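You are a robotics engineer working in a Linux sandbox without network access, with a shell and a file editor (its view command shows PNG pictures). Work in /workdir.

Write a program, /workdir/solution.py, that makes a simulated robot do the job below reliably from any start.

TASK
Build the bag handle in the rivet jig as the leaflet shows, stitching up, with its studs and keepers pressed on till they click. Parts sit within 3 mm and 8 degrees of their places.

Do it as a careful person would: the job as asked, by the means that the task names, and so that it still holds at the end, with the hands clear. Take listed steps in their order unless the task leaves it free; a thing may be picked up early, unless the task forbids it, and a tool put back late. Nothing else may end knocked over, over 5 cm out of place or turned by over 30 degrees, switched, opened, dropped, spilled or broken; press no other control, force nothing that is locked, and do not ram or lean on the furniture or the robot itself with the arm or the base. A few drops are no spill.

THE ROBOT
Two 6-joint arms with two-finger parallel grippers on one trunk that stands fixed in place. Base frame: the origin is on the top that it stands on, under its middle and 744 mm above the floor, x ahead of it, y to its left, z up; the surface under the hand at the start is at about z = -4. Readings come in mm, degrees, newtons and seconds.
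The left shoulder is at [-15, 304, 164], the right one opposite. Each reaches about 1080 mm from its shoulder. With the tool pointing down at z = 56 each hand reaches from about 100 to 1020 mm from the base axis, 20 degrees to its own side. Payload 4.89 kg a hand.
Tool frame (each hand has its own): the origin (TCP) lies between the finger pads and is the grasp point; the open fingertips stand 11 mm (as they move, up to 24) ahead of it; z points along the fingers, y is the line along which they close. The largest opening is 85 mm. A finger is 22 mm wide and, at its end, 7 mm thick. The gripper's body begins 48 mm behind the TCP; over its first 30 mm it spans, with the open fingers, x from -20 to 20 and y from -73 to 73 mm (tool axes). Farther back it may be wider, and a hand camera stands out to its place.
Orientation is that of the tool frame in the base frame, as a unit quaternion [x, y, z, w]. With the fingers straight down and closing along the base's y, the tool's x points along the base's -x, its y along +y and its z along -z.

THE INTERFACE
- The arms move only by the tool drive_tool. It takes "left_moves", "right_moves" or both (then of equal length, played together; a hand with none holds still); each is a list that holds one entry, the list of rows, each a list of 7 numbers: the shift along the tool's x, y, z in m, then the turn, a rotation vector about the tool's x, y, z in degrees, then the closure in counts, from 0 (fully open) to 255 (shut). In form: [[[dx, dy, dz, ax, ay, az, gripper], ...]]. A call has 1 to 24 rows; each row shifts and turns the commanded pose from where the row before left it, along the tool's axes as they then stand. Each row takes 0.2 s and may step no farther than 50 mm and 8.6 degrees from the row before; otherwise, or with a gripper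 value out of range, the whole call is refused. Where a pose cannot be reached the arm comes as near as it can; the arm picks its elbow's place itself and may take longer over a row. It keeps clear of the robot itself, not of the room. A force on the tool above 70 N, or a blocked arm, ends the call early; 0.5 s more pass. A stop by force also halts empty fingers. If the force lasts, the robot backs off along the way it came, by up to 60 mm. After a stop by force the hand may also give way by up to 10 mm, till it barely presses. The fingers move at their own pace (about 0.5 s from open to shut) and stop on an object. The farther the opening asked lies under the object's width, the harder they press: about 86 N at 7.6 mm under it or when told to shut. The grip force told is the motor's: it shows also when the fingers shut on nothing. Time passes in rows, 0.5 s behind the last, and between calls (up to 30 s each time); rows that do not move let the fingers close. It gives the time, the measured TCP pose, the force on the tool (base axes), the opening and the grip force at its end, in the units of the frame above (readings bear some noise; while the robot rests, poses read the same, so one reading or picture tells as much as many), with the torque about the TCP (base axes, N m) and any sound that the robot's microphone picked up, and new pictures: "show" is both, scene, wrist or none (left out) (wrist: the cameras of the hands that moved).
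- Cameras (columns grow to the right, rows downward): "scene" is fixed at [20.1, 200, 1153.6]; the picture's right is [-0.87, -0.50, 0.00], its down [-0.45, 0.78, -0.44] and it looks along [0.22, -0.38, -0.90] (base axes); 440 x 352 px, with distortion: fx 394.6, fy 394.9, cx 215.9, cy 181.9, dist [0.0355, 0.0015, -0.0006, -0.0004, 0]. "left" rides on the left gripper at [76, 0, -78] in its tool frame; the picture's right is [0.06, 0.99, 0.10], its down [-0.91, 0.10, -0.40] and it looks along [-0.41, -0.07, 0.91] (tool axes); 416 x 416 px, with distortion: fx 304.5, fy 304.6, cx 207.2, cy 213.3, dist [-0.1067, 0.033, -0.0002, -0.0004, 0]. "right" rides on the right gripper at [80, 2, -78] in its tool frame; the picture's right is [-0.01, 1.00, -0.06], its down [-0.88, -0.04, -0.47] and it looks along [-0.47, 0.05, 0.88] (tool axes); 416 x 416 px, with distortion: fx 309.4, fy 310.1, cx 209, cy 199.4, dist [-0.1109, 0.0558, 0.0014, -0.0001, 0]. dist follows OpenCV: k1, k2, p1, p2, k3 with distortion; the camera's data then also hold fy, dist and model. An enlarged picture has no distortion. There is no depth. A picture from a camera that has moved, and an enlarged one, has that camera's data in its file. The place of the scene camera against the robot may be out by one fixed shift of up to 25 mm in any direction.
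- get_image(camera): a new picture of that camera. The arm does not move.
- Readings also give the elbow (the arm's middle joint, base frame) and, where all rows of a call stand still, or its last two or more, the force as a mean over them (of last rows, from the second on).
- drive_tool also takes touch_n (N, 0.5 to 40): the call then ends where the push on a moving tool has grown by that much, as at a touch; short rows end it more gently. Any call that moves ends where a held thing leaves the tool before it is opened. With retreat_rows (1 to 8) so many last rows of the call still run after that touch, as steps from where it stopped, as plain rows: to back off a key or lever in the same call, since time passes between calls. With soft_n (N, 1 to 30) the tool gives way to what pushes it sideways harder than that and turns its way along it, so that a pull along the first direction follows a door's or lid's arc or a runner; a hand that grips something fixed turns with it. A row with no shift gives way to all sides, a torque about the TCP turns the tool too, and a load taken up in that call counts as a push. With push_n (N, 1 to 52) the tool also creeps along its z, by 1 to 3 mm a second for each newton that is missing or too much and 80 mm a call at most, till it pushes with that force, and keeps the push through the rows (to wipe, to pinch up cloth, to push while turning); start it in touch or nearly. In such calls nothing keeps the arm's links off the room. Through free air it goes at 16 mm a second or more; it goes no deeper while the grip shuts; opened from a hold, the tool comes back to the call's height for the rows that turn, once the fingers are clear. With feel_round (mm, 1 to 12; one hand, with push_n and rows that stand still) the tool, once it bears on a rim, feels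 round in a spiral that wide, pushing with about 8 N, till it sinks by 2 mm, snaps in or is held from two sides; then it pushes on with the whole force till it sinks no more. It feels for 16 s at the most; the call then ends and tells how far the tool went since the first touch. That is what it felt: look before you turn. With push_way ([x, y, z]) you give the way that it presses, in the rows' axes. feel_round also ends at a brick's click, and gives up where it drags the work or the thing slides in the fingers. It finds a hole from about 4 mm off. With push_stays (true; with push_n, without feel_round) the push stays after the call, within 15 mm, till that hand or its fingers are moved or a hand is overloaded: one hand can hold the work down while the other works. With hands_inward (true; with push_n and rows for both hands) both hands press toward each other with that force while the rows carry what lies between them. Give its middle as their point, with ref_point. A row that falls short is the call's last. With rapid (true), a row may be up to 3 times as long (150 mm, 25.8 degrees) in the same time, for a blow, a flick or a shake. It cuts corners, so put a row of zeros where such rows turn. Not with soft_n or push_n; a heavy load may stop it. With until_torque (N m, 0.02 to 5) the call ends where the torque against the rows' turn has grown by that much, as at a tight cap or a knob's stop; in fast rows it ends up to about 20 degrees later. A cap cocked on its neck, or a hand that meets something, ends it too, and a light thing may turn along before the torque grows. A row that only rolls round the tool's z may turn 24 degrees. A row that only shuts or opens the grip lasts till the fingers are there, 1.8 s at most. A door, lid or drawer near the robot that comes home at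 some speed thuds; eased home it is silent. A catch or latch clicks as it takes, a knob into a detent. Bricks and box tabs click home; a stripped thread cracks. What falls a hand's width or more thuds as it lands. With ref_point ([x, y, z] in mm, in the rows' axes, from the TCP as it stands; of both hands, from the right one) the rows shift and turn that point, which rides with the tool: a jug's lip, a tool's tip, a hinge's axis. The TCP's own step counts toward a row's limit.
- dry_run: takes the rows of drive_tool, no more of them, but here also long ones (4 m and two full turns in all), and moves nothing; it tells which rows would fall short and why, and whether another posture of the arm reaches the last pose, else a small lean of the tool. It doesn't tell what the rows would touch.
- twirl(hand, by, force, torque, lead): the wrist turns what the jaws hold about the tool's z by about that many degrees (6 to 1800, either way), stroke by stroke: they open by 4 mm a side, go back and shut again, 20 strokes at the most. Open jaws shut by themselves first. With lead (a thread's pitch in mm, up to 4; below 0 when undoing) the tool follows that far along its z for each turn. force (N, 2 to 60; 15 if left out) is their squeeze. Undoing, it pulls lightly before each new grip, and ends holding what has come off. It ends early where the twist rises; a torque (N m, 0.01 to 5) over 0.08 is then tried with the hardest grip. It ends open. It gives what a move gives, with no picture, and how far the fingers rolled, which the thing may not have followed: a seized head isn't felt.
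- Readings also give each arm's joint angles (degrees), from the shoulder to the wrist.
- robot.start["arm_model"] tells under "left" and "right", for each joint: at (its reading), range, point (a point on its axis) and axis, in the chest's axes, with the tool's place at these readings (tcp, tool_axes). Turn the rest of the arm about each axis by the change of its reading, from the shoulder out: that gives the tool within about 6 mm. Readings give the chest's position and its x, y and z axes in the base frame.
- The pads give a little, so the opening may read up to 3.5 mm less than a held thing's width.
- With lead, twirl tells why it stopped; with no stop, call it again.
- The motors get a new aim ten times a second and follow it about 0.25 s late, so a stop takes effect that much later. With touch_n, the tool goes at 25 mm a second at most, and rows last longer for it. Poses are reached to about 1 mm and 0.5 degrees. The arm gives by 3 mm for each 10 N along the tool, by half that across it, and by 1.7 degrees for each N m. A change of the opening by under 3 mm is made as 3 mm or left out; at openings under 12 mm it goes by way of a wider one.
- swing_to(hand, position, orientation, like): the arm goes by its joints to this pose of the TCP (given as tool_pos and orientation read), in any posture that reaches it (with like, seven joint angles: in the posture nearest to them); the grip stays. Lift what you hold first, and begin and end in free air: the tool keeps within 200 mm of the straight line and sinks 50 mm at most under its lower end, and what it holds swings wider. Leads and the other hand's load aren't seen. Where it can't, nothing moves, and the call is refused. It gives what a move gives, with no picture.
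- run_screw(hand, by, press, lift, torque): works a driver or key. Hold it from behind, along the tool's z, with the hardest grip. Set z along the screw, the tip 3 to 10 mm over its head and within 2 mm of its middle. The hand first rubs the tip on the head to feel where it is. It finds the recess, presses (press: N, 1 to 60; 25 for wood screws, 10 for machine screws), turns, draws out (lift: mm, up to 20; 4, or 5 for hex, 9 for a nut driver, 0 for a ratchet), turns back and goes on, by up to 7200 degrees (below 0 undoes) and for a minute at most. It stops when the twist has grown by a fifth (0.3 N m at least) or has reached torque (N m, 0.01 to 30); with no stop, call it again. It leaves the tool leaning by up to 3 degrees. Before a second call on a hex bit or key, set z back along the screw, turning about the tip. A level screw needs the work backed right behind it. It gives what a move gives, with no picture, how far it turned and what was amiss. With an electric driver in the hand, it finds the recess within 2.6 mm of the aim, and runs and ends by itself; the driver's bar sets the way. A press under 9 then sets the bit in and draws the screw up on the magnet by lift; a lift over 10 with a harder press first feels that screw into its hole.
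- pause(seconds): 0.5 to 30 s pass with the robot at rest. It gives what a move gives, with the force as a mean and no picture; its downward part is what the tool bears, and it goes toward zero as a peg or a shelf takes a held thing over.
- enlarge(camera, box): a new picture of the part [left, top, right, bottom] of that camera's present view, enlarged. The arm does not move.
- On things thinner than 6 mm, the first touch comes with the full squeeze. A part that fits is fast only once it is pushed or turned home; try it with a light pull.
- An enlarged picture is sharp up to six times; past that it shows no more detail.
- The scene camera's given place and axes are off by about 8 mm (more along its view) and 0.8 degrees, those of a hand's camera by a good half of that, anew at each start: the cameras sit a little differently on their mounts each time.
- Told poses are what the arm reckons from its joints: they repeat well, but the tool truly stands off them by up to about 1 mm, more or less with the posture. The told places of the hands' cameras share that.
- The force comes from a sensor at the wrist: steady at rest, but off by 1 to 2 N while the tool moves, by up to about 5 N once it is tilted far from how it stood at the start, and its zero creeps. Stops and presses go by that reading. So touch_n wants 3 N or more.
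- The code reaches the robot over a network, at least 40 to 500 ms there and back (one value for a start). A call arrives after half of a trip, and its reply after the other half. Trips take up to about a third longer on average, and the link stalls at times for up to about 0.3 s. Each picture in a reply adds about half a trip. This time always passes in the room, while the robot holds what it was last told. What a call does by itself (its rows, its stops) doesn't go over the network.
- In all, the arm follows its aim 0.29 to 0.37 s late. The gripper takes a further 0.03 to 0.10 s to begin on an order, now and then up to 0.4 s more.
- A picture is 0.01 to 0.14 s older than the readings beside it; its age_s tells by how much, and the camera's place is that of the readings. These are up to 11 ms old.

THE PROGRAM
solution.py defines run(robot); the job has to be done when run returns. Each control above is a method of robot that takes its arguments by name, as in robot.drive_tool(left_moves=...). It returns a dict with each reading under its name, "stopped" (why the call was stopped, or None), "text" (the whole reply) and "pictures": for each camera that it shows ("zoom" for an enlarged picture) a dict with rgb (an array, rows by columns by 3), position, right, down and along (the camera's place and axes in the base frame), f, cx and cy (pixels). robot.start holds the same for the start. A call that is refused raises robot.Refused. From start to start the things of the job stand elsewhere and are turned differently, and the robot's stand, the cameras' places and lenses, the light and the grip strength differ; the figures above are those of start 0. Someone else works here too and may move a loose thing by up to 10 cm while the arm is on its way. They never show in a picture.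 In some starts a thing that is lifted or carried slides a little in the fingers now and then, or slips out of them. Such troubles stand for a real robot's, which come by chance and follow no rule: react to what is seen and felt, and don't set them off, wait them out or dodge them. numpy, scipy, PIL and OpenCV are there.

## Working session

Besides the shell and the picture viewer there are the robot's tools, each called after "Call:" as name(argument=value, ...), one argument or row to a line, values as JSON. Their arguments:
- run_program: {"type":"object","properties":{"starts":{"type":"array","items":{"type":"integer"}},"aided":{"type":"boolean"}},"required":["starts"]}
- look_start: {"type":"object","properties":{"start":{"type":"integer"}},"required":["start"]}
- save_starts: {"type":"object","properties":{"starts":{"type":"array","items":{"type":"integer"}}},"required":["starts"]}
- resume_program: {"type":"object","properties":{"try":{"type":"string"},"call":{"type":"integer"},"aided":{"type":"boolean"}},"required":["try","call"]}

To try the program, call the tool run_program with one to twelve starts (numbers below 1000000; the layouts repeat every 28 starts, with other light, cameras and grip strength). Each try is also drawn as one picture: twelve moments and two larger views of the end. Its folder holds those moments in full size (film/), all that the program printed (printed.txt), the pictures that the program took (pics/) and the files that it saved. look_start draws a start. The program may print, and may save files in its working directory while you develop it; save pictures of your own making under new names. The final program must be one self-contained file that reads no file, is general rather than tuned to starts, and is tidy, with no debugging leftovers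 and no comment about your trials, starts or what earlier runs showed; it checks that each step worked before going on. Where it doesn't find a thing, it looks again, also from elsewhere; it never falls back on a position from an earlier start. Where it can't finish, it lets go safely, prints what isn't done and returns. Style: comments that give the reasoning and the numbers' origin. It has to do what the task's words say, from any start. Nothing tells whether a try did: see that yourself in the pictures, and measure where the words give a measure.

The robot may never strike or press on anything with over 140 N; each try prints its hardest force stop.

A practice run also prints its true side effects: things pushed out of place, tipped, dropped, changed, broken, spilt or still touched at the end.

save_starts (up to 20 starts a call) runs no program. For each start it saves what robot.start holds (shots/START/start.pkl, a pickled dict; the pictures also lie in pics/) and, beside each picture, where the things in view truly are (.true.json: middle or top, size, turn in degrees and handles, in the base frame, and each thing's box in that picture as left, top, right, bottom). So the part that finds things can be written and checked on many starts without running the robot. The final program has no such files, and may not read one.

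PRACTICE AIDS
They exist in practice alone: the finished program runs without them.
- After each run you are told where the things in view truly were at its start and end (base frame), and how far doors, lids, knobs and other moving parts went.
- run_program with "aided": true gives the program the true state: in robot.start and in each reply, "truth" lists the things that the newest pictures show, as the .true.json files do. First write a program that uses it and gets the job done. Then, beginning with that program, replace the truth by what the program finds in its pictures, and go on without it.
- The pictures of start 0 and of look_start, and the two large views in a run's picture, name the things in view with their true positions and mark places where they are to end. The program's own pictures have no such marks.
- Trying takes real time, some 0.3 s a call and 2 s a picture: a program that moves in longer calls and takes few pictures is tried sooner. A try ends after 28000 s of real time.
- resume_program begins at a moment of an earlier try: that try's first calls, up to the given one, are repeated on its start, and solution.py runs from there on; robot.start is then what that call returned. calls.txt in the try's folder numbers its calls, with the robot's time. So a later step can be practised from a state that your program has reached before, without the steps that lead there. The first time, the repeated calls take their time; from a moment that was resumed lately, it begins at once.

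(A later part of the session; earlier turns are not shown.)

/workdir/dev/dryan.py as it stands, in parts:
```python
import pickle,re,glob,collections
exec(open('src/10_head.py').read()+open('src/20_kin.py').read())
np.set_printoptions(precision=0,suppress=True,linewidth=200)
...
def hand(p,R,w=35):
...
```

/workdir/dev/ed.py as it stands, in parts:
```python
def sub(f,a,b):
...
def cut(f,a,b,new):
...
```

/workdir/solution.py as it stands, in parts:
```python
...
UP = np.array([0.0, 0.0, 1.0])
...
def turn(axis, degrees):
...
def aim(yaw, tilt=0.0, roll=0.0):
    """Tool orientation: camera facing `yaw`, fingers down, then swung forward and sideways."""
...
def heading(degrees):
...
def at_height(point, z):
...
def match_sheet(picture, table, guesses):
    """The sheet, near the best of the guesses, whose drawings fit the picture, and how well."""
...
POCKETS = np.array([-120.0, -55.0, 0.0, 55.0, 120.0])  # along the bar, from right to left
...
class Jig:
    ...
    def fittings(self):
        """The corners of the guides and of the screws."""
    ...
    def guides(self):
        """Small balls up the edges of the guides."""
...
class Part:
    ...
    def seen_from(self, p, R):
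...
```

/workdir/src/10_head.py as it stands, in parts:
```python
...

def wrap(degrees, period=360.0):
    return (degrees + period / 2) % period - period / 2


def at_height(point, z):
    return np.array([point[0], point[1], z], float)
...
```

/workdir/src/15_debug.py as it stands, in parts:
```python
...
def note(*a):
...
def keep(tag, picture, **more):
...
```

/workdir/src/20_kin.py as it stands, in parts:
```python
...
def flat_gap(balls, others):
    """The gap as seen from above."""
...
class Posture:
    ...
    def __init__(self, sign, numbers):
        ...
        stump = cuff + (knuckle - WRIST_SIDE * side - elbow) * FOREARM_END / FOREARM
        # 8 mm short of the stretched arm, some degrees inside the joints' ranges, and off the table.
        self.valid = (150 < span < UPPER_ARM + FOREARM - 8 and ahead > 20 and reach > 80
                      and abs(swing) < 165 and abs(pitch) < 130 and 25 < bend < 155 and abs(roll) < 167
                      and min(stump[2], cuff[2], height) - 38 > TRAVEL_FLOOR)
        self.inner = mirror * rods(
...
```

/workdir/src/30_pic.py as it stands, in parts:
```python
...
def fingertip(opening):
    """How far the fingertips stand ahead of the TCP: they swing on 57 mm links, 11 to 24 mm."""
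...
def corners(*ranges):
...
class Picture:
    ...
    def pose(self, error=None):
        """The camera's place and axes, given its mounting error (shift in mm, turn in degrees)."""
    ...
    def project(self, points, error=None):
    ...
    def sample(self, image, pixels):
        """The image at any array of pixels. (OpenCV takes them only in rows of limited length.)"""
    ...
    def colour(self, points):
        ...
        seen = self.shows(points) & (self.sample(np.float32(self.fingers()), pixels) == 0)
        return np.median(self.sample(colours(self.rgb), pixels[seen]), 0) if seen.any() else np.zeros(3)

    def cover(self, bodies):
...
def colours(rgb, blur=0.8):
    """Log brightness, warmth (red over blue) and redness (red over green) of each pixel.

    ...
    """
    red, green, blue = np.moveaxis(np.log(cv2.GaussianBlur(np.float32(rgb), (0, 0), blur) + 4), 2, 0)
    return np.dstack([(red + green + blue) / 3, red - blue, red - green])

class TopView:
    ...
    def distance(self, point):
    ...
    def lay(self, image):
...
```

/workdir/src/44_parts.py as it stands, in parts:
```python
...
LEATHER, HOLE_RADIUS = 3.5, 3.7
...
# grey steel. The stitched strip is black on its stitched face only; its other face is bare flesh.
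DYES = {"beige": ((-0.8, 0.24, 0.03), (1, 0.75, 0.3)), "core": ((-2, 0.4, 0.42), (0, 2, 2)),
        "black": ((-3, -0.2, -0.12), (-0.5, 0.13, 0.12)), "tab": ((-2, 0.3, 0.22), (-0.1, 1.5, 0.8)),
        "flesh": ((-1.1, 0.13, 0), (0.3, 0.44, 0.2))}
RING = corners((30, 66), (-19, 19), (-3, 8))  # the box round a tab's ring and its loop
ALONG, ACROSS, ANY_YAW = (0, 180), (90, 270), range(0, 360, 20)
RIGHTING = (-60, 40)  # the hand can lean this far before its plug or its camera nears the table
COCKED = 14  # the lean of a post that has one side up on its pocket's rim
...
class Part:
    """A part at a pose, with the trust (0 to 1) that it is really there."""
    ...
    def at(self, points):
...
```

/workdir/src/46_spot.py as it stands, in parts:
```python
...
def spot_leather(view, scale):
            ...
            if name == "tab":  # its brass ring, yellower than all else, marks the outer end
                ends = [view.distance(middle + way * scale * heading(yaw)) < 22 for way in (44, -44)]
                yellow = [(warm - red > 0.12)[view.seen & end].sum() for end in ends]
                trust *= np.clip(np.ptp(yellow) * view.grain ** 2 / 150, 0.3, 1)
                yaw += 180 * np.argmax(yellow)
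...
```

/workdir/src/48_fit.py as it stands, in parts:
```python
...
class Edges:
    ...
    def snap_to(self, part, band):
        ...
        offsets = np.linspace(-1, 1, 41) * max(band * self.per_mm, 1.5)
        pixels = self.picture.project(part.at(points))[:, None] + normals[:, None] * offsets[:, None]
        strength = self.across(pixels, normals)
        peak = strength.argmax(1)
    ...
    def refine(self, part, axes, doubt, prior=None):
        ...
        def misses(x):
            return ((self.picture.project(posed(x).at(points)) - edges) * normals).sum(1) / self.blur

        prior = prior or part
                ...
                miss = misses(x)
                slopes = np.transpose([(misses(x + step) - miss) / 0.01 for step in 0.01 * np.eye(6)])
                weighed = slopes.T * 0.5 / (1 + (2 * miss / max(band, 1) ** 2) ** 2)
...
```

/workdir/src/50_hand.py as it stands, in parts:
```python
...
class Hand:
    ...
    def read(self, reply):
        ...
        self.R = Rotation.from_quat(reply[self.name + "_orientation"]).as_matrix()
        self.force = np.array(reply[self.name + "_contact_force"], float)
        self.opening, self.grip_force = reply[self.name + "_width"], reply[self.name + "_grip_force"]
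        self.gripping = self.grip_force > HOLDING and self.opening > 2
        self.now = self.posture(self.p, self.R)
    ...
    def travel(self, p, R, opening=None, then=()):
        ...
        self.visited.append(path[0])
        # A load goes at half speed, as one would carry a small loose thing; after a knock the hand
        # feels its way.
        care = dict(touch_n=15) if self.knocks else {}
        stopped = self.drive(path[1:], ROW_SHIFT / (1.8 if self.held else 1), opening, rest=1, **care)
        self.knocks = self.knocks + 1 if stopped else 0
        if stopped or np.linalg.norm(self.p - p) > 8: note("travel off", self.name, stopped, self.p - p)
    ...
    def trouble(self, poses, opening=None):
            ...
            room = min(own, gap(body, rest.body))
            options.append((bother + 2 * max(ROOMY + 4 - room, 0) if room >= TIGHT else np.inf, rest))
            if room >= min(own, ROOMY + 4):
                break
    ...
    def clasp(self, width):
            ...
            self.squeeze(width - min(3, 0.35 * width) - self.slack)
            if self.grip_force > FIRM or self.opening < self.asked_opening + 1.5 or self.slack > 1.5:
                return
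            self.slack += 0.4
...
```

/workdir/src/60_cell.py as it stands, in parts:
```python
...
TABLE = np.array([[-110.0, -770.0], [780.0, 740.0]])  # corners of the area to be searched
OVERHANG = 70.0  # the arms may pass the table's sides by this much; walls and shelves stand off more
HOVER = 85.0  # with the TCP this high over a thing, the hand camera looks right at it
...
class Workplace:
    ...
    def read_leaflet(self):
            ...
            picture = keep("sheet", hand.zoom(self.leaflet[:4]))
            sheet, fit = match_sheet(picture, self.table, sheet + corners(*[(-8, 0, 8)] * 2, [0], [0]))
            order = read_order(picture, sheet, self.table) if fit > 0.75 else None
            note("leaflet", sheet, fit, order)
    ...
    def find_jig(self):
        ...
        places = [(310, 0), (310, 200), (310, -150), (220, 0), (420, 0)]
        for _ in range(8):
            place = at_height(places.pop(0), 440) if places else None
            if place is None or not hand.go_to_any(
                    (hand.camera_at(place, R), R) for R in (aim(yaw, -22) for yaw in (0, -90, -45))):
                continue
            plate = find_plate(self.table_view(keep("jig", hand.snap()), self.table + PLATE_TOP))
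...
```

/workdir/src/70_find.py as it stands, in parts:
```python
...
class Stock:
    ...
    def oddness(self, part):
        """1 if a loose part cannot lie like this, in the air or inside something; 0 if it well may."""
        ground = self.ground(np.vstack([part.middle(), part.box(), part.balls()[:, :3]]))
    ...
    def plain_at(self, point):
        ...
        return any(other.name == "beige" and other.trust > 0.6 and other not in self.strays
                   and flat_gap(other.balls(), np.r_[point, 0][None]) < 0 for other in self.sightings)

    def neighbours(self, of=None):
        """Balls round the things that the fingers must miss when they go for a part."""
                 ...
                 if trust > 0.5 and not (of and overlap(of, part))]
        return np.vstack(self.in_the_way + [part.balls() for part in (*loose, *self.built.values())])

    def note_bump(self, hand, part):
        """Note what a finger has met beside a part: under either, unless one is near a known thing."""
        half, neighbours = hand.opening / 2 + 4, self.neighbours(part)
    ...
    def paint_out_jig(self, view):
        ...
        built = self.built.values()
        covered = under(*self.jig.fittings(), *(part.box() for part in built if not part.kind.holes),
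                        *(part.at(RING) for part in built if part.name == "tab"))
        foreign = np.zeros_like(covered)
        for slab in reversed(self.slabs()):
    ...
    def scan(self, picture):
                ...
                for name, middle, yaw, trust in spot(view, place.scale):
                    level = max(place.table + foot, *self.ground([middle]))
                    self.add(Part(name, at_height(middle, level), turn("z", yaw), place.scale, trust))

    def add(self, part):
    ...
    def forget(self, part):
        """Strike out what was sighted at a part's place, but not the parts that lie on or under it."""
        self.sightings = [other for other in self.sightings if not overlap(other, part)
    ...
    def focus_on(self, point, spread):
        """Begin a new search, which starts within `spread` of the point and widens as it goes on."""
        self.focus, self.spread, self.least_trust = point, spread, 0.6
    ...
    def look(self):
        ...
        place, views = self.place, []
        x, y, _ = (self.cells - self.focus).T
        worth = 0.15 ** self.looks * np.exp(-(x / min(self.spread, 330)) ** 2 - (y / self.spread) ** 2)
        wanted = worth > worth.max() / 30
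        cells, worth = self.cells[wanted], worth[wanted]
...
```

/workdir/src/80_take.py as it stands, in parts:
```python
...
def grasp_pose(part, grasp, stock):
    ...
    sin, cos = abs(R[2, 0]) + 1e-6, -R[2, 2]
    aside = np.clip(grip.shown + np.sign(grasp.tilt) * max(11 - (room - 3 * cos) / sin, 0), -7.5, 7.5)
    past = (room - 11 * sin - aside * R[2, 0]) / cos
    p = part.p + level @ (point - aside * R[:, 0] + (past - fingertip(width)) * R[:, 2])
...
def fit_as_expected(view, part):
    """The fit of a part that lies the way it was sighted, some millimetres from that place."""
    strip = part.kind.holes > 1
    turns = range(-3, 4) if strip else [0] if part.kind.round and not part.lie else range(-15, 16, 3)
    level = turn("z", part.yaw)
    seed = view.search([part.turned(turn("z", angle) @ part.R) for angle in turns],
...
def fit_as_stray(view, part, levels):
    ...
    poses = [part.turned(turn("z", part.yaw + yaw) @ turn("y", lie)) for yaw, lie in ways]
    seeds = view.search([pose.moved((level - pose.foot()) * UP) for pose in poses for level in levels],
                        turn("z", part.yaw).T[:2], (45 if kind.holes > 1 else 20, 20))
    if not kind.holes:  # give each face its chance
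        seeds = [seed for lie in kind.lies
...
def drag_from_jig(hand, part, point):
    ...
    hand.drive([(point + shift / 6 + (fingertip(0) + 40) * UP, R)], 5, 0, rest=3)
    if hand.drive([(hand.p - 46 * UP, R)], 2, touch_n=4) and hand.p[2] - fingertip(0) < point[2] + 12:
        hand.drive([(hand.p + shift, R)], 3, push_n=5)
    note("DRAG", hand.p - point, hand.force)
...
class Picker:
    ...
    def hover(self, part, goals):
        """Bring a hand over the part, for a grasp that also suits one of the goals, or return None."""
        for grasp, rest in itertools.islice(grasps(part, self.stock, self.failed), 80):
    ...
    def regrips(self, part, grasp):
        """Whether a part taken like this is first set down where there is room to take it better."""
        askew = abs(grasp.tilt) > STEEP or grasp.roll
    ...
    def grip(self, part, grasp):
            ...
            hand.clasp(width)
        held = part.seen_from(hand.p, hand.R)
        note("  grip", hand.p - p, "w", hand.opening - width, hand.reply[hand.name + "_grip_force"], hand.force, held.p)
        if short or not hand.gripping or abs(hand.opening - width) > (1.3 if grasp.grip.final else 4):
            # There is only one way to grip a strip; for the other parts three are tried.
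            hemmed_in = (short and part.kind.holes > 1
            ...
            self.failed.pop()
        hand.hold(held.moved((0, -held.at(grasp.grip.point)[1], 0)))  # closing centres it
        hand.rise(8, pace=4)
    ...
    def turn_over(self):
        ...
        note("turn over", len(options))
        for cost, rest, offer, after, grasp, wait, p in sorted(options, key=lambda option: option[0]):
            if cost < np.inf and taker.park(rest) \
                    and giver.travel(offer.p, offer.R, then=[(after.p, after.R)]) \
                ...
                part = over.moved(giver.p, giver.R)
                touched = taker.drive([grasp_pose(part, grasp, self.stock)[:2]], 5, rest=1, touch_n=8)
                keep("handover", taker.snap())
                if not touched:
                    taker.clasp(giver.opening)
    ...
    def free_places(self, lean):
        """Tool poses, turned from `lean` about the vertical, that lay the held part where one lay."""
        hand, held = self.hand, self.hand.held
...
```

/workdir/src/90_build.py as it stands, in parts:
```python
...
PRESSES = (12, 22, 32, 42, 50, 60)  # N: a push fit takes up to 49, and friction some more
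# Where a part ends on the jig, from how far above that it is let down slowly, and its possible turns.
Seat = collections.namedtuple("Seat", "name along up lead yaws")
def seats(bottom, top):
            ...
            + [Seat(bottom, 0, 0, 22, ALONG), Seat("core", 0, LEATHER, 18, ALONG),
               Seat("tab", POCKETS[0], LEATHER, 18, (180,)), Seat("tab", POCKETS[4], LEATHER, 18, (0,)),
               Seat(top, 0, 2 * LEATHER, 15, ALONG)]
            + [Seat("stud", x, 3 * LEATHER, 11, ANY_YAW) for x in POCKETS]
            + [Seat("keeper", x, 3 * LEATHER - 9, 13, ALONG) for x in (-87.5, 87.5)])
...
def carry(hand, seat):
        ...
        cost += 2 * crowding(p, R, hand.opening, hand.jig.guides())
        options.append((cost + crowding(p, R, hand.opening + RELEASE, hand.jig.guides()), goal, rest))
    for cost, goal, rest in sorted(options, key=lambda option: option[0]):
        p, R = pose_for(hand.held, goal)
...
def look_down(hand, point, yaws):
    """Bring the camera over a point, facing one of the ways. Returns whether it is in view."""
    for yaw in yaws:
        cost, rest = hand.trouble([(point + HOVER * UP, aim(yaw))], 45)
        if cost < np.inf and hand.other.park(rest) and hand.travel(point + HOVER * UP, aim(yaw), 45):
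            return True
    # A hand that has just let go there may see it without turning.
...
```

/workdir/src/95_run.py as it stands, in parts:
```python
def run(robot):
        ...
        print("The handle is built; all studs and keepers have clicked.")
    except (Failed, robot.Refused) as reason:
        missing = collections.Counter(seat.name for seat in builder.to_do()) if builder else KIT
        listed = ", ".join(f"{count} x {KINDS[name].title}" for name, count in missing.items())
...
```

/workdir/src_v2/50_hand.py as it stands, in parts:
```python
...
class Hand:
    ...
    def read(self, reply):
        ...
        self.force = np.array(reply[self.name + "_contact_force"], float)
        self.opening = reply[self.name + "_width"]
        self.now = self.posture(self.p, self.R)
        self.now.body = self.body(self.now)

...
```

```bash
cd /workdir && cp solution.py /tmp/before.py && cp -r src src_v3 && cat > /tmp/e3.py <<'EOF'
exec(open('/workdir/dev/ed.py').read())
sub('20_kin.py','# 8 mm short of the stretched arm, some degrees inside the joints\' ranges, and off the table.','# 8 mm short of the stretched arm, well inside the joints\' ranges, and off the table.')
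sub('20_kin.py','''and abs(swing) < 165 and abs(pitch) < 130 and 25 < bend < 155 and abs(roll) < 167
                      and min(''','''and abs(swing) < 165 and abs(pitch) < 130 and abs(roll) < 167
                      and 25 < bend < 155 and min(''')
sub('30_pic.py','''        return np.median(self.sample(colours(self.rgb), pixels[seen]), 0) if seen.any() else np.zeros(3)
''','''        if not seen.any():
            return np.zeros(3)
        return np.median(self.sample(colours(self.rgb), pixels[seen]), 0)
''')
sub('30_pic.py','''    red, green, blue = np.moveaxis(np.log(cv2.GaussianBlur(np.float32(rgb), (0, 0), blur) + 4), 2, 0)
''','''    smooth = cv2.GaussianBlur(np.float32(rgb), (0, 0), blur)
    red, green, blue = np.moveaxis(np.log(smooth + 4), 2, 0)
''')
cut('44_parts.py','DYES = {','RING = ','''DYES = {"beige": ((-0.8, 0.24, 0.03), (1, 0.75, 0.3)),
        "core": ((-2, 0.4, 0.42), (0, 2, 2)),
        "tab": ((-2, 0.3, 0.22), (-0.1, 1.5, 0.8)),
        "black": ((-3, -0.2, -0.12), (-0.5, 0.13, 0.12)),
        "flesh": ((-1.1, 0.13, 0), (0.3, 0.44, 0.2))}
''')
sub('46_spot.py','''                ends = [view.distance(middle + way * scale * heading(yaw)) < 22 for way in (44, -44)]
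''','''                ends = [view.distance(middle + way * scale * heading(yaw)) < 22
                        for way in (44, -44)]
''')
sub('48_fit.py','''        pixels = self.picture.project(part.at(points))[:, None] + normals[:, None] * offsets[:, None]
''','''        expected = self.picture.project(part.at(points))
        pixels = expected[:, None] + normals[:, None] * offsets[:, None]
''')
sub('48_fit.py','''            return ((self.picture.project(posed(x).at(points)) - edges) * normals).sum(1) / self.blur
''','''            pixels = self.picture.project(posed(x).at(points))
            return ((pixels - edges) * normals).sum(1) / self.blur
''')
sub('48_fit.py','''np.transpose([(misses(x + step) - miss) / 0.01 for step in 0.01 * np.eye(6)])''','''np.array([(misses(x + step) - miss) / 0.01 for step in 0.01 * np.eye(6)]).T''')
sub('50_hand.py','''        self.opening, self.grip_force = reply[self.name + "_width"], reply[self.name + "_grip_force"]
''','''        self.opening = reply[self.name + "_width"]
        self.grip_force = reply[self.name + "_grip_force"]
''')
sub('50_hand.py','''        # A load goes at half speed, as one would carry a small loose thing; after a knock the hand
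        # feels its way.
        care = dict(touch_n=15) if self.knocks else {}
        stopped = self.drive(path[1:], ROW_SHIFT / (1.8 if self.held else 1), opening, rest=1, **care)
''','''        pace = ROW_SHIFT / (1.8 if self.held else 1)  # as one would carry a small loose thing
        care = dict(touch_n=15) if self.knocks else {}  # after a knock the hand feels its way
        stopped = self.drive(path[1:], pace, opening, rest=1, **care)
''')
sub('50_hand.py','''            options.append((bother + 2 * max(ROOMY + 4 - room, 0) if room >= TIGHT else np.inf, rest))
''','''            squeeze = 2 * max(ROOMY + 4 - room, 0) if room >= TIGHT else np.inf
            options.append((bother + squeeze, rest))
''')
sub('50_hand.py','''            if self.grip_force > FIRM or self.opening < self.asked_opening + 1.5 or self.slack > 1.5:
''','''            empty = self.opening < self.asked_opening + 1.5
            if self.grip_force > FIRM or empty or self.slack > 1.5:
''')
sub('60_cell.py','OVERHANG = 70.0  # the arms may pass the table\'s sides by this much; walls and shelves stand off more','OVERHANG = 70.0  # an arm may pass the table\'s sides by this much; walls and shelves stand off more')
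sub('60_cell.py','''            sheet, fit = match_sheet(picture, self.table, sheet + corners(*[(-8, 0, 8)] * 2, [0], [0]))
''','''            nearby = sheet + corners((-8, 0, 8), (-8, 0, 8), [0], [0])
            sheet, fit = match_sheet(picture, self.table, nearby)
''')
sub('60_cell.py','''        for _ in range(8):
            place = at_height(places.pop(0), 440) if places else None
            if place is None or not hand.go_to_any(
                    (hand.camera_at(place, R), R) for R in (aim(yaw, -22) for yaw in (0, -90, -45))):
''','''        turns = [aim(yaw, -22) for yaw in (0, -90, -45)]  # the camera then looks straight down
        for _ in range(8):
            place = at_height(places.pop(0), 440) if places else None
            if place is None or not hand.go_to_any((hand.camera_at(place, R), R) for R in turns):
''')
sub('70_find.py','"""1 if a loose part cannot lie like this, in the air or inside something; 0 if it well may."""','"""1 if a loose part cannot lie like this, in the air or inside something; 0 if it may."""')
sub('70_find.py','''                   and flat_gap(other.balls(), np.r_[point, 0][None]) < 0 for other in self.sightings)
''','''                   and flat_gap(other.balls(), np.r_[point, 0][None]) < 0
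                   for other in self.sightings)
''')
sub('70_find.py','''        return np.vstack(self.in_the_way + [part.balls() for part in (*loose, *self.built.values())])
''','''        parts = *loose, *self.built.values()
        return np.vstack(self.in_the_way + [part.balls() for part in parts])
''')
sub('70_find.py','"""Note what a finger has met beside a part: under either, unless one is near a known thing."""','"""Note what a finger has met: under either one, unless one is near a known thing."""')
sub('70_find.py','''        covered = under(*self.jig.fittings(), *(part.box() for part in built if not part.kind.holes),
''','''        covered = under(*self.jig.fittings(),
                        *(part.box() for part in built if not part.kind.holes),
''')
sub('70_find.py','''                    level = max(place.table + foot, *self.ground([middle]))
                    self.add(Part(name, at_height(middle, level), turn("z", yaw), place.scale, trust))
''','''                    p = at_height(middle, max(place.table + foot, *self.ground([middle])))
                    self.add(Part(name, p, turn("z", yaw), place.scale, trust))
''')
sub('70_find.py','"""Strike out what was sighted at a part\'s place, but not the parts that lie on or under it."""','"""Strike out what was sighted at a part\'s place, but not what lies on or under it."""')
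sub('70_find.py','"""Begin a new search, which starts within `spread` of the point and widens as it goes on."""','"""Begin a new search, which starts within `spread` of the point and then widens."""')
sub('70_find.py','''        x, y, _ = (self.cells - self.focus).T
        worth = 0.15 ** self.looks * np.exp(-(x / min(self.spread, 330)) ** 2 - (y / self.spread) ** 2)
''','''        x, y = ((self.cells - self.focus)[:, :2] / (min(self.spread, 330), self.spread)).T
        worth = 0.15 ** self.looks * np.exp(-x ** 2 - y ** 2)
''')
sub('80_take.py','''    aside = np.clip(grip.shown + np.sign(grasp.tilt) * max(11 - (room - 3 * cos) / sin, 0), -7.5, 7.5)
''','''    to_corner = np.sign(grasp.tilt) * max(11 - (room - 3 * cos) / sin, 0)
    aside = np.clip(grip.shown + to_corner, -7.5, 7.5)
''')
sub('80_take.py','''    strip = part.kind.holes > 1
    turns = range(-3, 4) if strip else [0] if part.kind.round and not part.lie else range(-15, 16, 3)
''','''    strip, alike_all_round = part.kind.holes > 1, part.kind.round and not part.lie
    turns = range(-3, 4) if strip else [0] if alike_all_round else range(-15, 16, 3)
''')
sub('80_take.py','''    seeds = view.search([pose.moved((level - pose.foot()) * UP) for pose in poses for level in levels],
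                        turn("z", part.yaw).T[:2], (45 if kind.holes > 1 else 20, 20))
''','''    poses = [pose.moved((level - pose.foot()) * UP) for pose in poses for level in levels]
    seeds = view.search(poses, turn("z", part.yaw).T[:2], (45 if kind.holes > 1 else 20, 20))
''')
sub('80_take.py','''    if hand.drive([(hand.p - 46 * UP, R)], 2, touch_n=4) and hand.p[2] - fingertip(0) < point[2] + 12:
''','''    touched = hand.drive([(hand.p - 46 * UP, R)], 2, touch_n=4)
    if touched and hand.p[2] - fingertip(0) < point[2] + 12:
''')
sub('80_take.py','"""Bring a hand over the part, for a grasp that also suits one of the goals, or return None."""','"""Bring a hand over the part. Returns a grasp that also suits one of the goals, or None."""')
sub('80_take.py','"""Whether a part taken like this is first set down where there is room to take it better."""','"""Whether a part taken like this is first set down where it can be taken better."""')
sub('80_take.py','''        if short or not hand.gripping or abs(hand.opening - width) > (1.3 if grasp.grip.final else 4):
''','''        askew = abs(hand.opening - width) > (1.3 if grasp.grip.final else 4)
        if short or askew or not hand.gripping:
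''')
sub('80_take.py','''        for cost, rest, offer, after, grasp, wait, p in sorted(options, key=lambda option: option[0]):
''','''        options.sort(key=lambda option: option[0])
        for cost, rest, offer, after, grasp, wait, p in options:
''')
sub('80_take.py','''                touched = taker.drive([grasp_pose(part, grasp, self.stock)[:2]], 5, rest=1, touch_n=8)
''','''                p, R, *_ = grasp_pose(part, grasp, self.stock)
                touched = taker.drive([(p, R)], 5, rest=1, touch_n=8)
''')
sub('80_take.py','''                keep("handover", taker.snap())
''','')
sub('80_take.py','"""Tool poses, turned from `lean` about the vertical, that lay the held part where one lay."""','"""Poses, turned from `lean` about the vertical, that lay the held part where one lay."""')
sub('90_build.py','# Where a part ends on the jig, from how far above that it is let down slowly, and its possible turns.','# Where a part ends on the jig, from how far above that it is let down slowly, and how it may face.')
sub('90_build.py','''               Seat("tab", POCKETS[0], LEATHER, 18, (180,)), Seat("tab", POCKETS[4], LEATHER, 18, (0,)),
               Seat(top, 0, 2 * LEATHER, 15, ALONG)]
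''','''               Seat("tab", POCKETS[0], LEATHER, 18, (180,)),
               Seat("tab", POCKETS[4], LEATHER, 18, (0,)), Seat(top, 0, 2 * LEATHER, 15, ALONG)]
''')
sub('90_build.py','''        options.append((cost + crowding(p, R, hand.opening + RELEASE, hand.jig.guides()), goal, rest))
''','''        cost += crowding(p, R, hand.opening + RELEASE, hand.jig.guides())
        options.append((cost, goal, rest))
''')
sub('90_build.py','''    for yaw in yaws:
        cost, rest = hand.trouble([(point + HOVER * UP, aim(yaw))], 45)
        if cost < np.inf and hand.other.park(rest) and hand.travel(point + HOVER * UP, aim(yaw), 45):
''','''    for R in map(aim, yaws):
        cost, rest = hand.trouble([(point + HOVER * UP, R)], 45)
        if cost < np.inf and hand.other.park(rest) and hand.travel(point + HOVER * UP, R, 45):
''')
sub('95_run.py','''    except (Failed, robot.Refused) as reason:
''','''    except Exception as reason:  # whatever it is, the hands still have to let go and get clear
''')
EOF
python3 /tmp/e3.py && python3 dev/final.py && cat > dev/lint.py <<'EOF'
import ast,collections,re,builtins
s=open('/workdir/solution.py').read(); T=ast.parse(s)
loads=collections.Counter(n.id for n in ast.walk(T) if isinstance(n,ast.Name) and isinstance(n.ctx,ast.Load))
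attrs=collections.Counter(n.attr for n in ast.walk(T) if isinstance(n,ast.Attribute) and isinstance(n.ctx,ast.Load))
G=set(dir(builtins))
for n in T.body:
    if isinstance(n,(ast.Import,ast.ImportFrom)): names=[a.asname or a.name for a in n.names]
    elif isinstance(n,(ast.FunctionDef,ast.ClassDef)): names=[n.name]
    elif isinstance(n,ast.Assign): names=[x.id for t in n.targets for x in ast.walk(t) if isinstance(x,ast.Name)]
    else: names=[]
    G|=set(names)
    for k in names:
        if not loads[k]: print('unused global',k)
for n in ast.walk(T):
    if isinstance(n,ast.ClassDef):
        for m in n.body:
            if isinstance(m,ast.FunctionDef) and not attrs[m.name] and not m.name.startswith('__'): print('unused method',n.name,m.name)
    if isinstance(n,ast.Attribute) and isinstance(n.ctx,ast.Store) and not attrs[n.attr]: print('unused attr',n.attr,n.lineno)
tops=[m for n in T.body for m in (n.body if isinstance(n,ast.ClassDef) else [n]) if isinstance(m,ast.FunctionDef)]
for n in tops:
    L={x.id for x in ast.walk(n) if isinstance(x,ast.Name) and isinstance(x.ctx,ast.Load)}
    S={x.id for x in ast.walk(n) if isinstance(x,ast.Name) and isinstance(x.ctx,ast.Store)}|{x.arg for x in ast.walk(n) if isinstance(x,ast.arg)}|{x.name for x in ast.walk(n) if isinstance(x,(ast.FunctionDef,ast.ExceptHandler)) and x is not n and x.name}
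    if S-L-{'_','self'}: print('unused local',n.name,S-L-{'_','self'})
    if L-S-G: print('UNDEFINED',n.name,L-S-G)
for i,l in enumerate(s.split('\n'),1):
    if re.search(r'\b(trial|tries|practice|debug|TODO|start \d|open\(|truth)',l): print(i,l)
EOF
python3 dev/lint.py
```

```text
2331 lines
unused global wrap
unused attr force 1019
```

```bash
cd /workdir && cat > /tmp/e4.py <<'EOF'
exec(open('/workdir/dev/ed.py').read())
W='''def wrap(degrees, period=360.0):
    return (degrees + period / 2) % period - period / 2


'''
sub('10_head.py',W,'')
sub('50_hand.py','''        self.force = np.array(reply[self.name + "_contact_force"], float)
''','')
open('/workdir/src/96_debug.py','w').write(W+'Hand.force = property(lambda h: np.array(h.reply[h.name + "_contact_force"], float))\n\n\n')
sub('80_take.py','''        held = part.seen_from(hand.p, hand.R)
        note("  grip", hand.p - p, "w", hand.opening - width, hand.reply[hand.name + "_grip_force"], hand.force, held.p)
''','''        note("  grip", hand.p - p, "w", hand.opening - width, hand.reply[hand.name + "_grip_force"], hand.force)
''')
sub('80_take.py','''        hand.hold(held.moved((0, -held.at''','''        held = part.seen_from(hand.p, hand.R)
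        hand.hold(held.moved((0, -held.at''')
EOF
python3 /tmp/e4.py && python3 dev/final.py && python3 dev/lint.py && sed -n '/^def inspect/,/^def let_go/p' solution.py && tail -24 solution.py
```

```text
2326 lines
def inspect(hand, part, stock, stray):
    """The part as a close-up of its sighting shows it."""
    def judged(fit):
        fit.trust -= stock.oddness(fit)
        # The steel jig's bar, pockets and guides have much the same outlines as the parts.
        if fit.kind.holes:
            overturned = fit.name == "black" and dyed(view.picture, fit, "flesh")
            coloured = dyed(view.picture, fit, fit.name) or overturned and not stock.plain_at(fit.p)
        else:
            coloured = fit.name == "stud" or not hand.jig.covers(fit.p) or view.brassy(fit)
        if not (coloured and (fit.kind.holes > 1 or view.picture.shows(fit.middle(), 15))):
            fit.trust = 0.0
        # A stud's sides mirror the table and may not show. The surer signs are the rims of its
        # base, which make up a third of its edges, or else the glint on its dome.
        if fit.name == "stud" and view.facing(fit) < -SHOWS_RIMS:
            fit.trust += fit.trust - 2 / 3
        elif fit.name == "stud":
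            fit.trust += 0.1 * (not fit.lie) - 0.2 * (not view.glinting(fit))
        return fit

    def merit(fit):
        """Among so many poses one is bound to fit a little better than the expected by chance."""
        return (fit.trust + 0.06 * (fit is found) + 0.15 * (not (stray or fit.lie))
                - DEPTH_DOUBT * (fit.lie == COCKED))

    view = Edges(hand.zoom(part.box(22 if stray else 14)), part)
    found = judged(fit_as_expected(view, part))
    if stray or found.trust < CLEARLY_SEEN:
        found = max(found, *map(judged, fit_as_stray(view, part, stock.levels(part))), key=merit)
    if part.kind.holes > 1:  # a strip also fits fairly well one hole farther on
        found = max(found, *(judged(fit_as_expected(view, found.moved(shift * found.R[:, 0])))
                             for shift in (-80, 80)), key=merit)
    if part.name == "stud" and view.glinting(found):  # however it lies, it is there
        found.trust += 0.15
    return found


def look_in_hand(hand):
    """Update the pose of the held part, which may have slid in the pads. Returns the picture."""
    part = hand.held.moved(hand.p, hand.R)
    view = Edges(hand.zoom(part.box(8)), part)
    askew = 0.3 + 40 * abs(hand.held.R[1, 2])  # the pads may have pulled it square
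    found = view.refine(part, hand.R, (1, 1, 0.5, askew, 1.5 if part.kind.holes else 0.4, 0.5))
    if found.trust < CLEARLY_SEEN:
        pivot = hand.p + (fingertip(hand.opening) - 3) * hand.R[:, 2]
        swung = [part.seen_from(pivot, hand.R).moved(pivot, hand.R @ turn("y", angle))
                 for angle in range(-15, 16, 3)]
        slid = [view.refine(seed, hand.R, (3, 1, 1.5, askew, 5, 0.5), prior=part)
                for seed in view.search(swung, hand.R.T[::2], (7, 3))[:5]]
        found = max(found, *slid, key=lambda fit: fit.trust + 0.08 * (fit is found))
    found = found.seen_from(hand.p, hand.R)
    if found.trust > SEEN:
        hand.hold(found)
    return view.picture


def let_go(hand):


def run(robot):
    place, builder = Workplace(robot), None
    try:
        order = place.read_leaflet()
        jig = place.find_jig()
        for hand in place.hands:
            place.calibrate(hand, jig)
            jig = hand.jig
        builder = Builder(place, order)
        builder.build()
        print("The handle is built; all studs and keepers have clicked.")
    except Exception as reason:  # whatever it is, the hands still have to let go and get clear
        missing = collections.Counter(seat.name for seat in builder.to_do()) if builder else KIT
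        listed = ", ".join(f"{count} x {KINDS[name].title}" for name, count in missing.items())
        print(f"The handle is not finished: {reason}. Still to be fitted: {listed}.")
    for hand in place.hands:
        with contextlib.suppress(Failed, Mishap, robot.Refused):
            if hand.held:
                builder.picker.set_down(hand.held.R.T)
    for hand in place.hands:
        with contextlib.suppress(Failed, Mishap, robot.Refused):
            hand.park()
```

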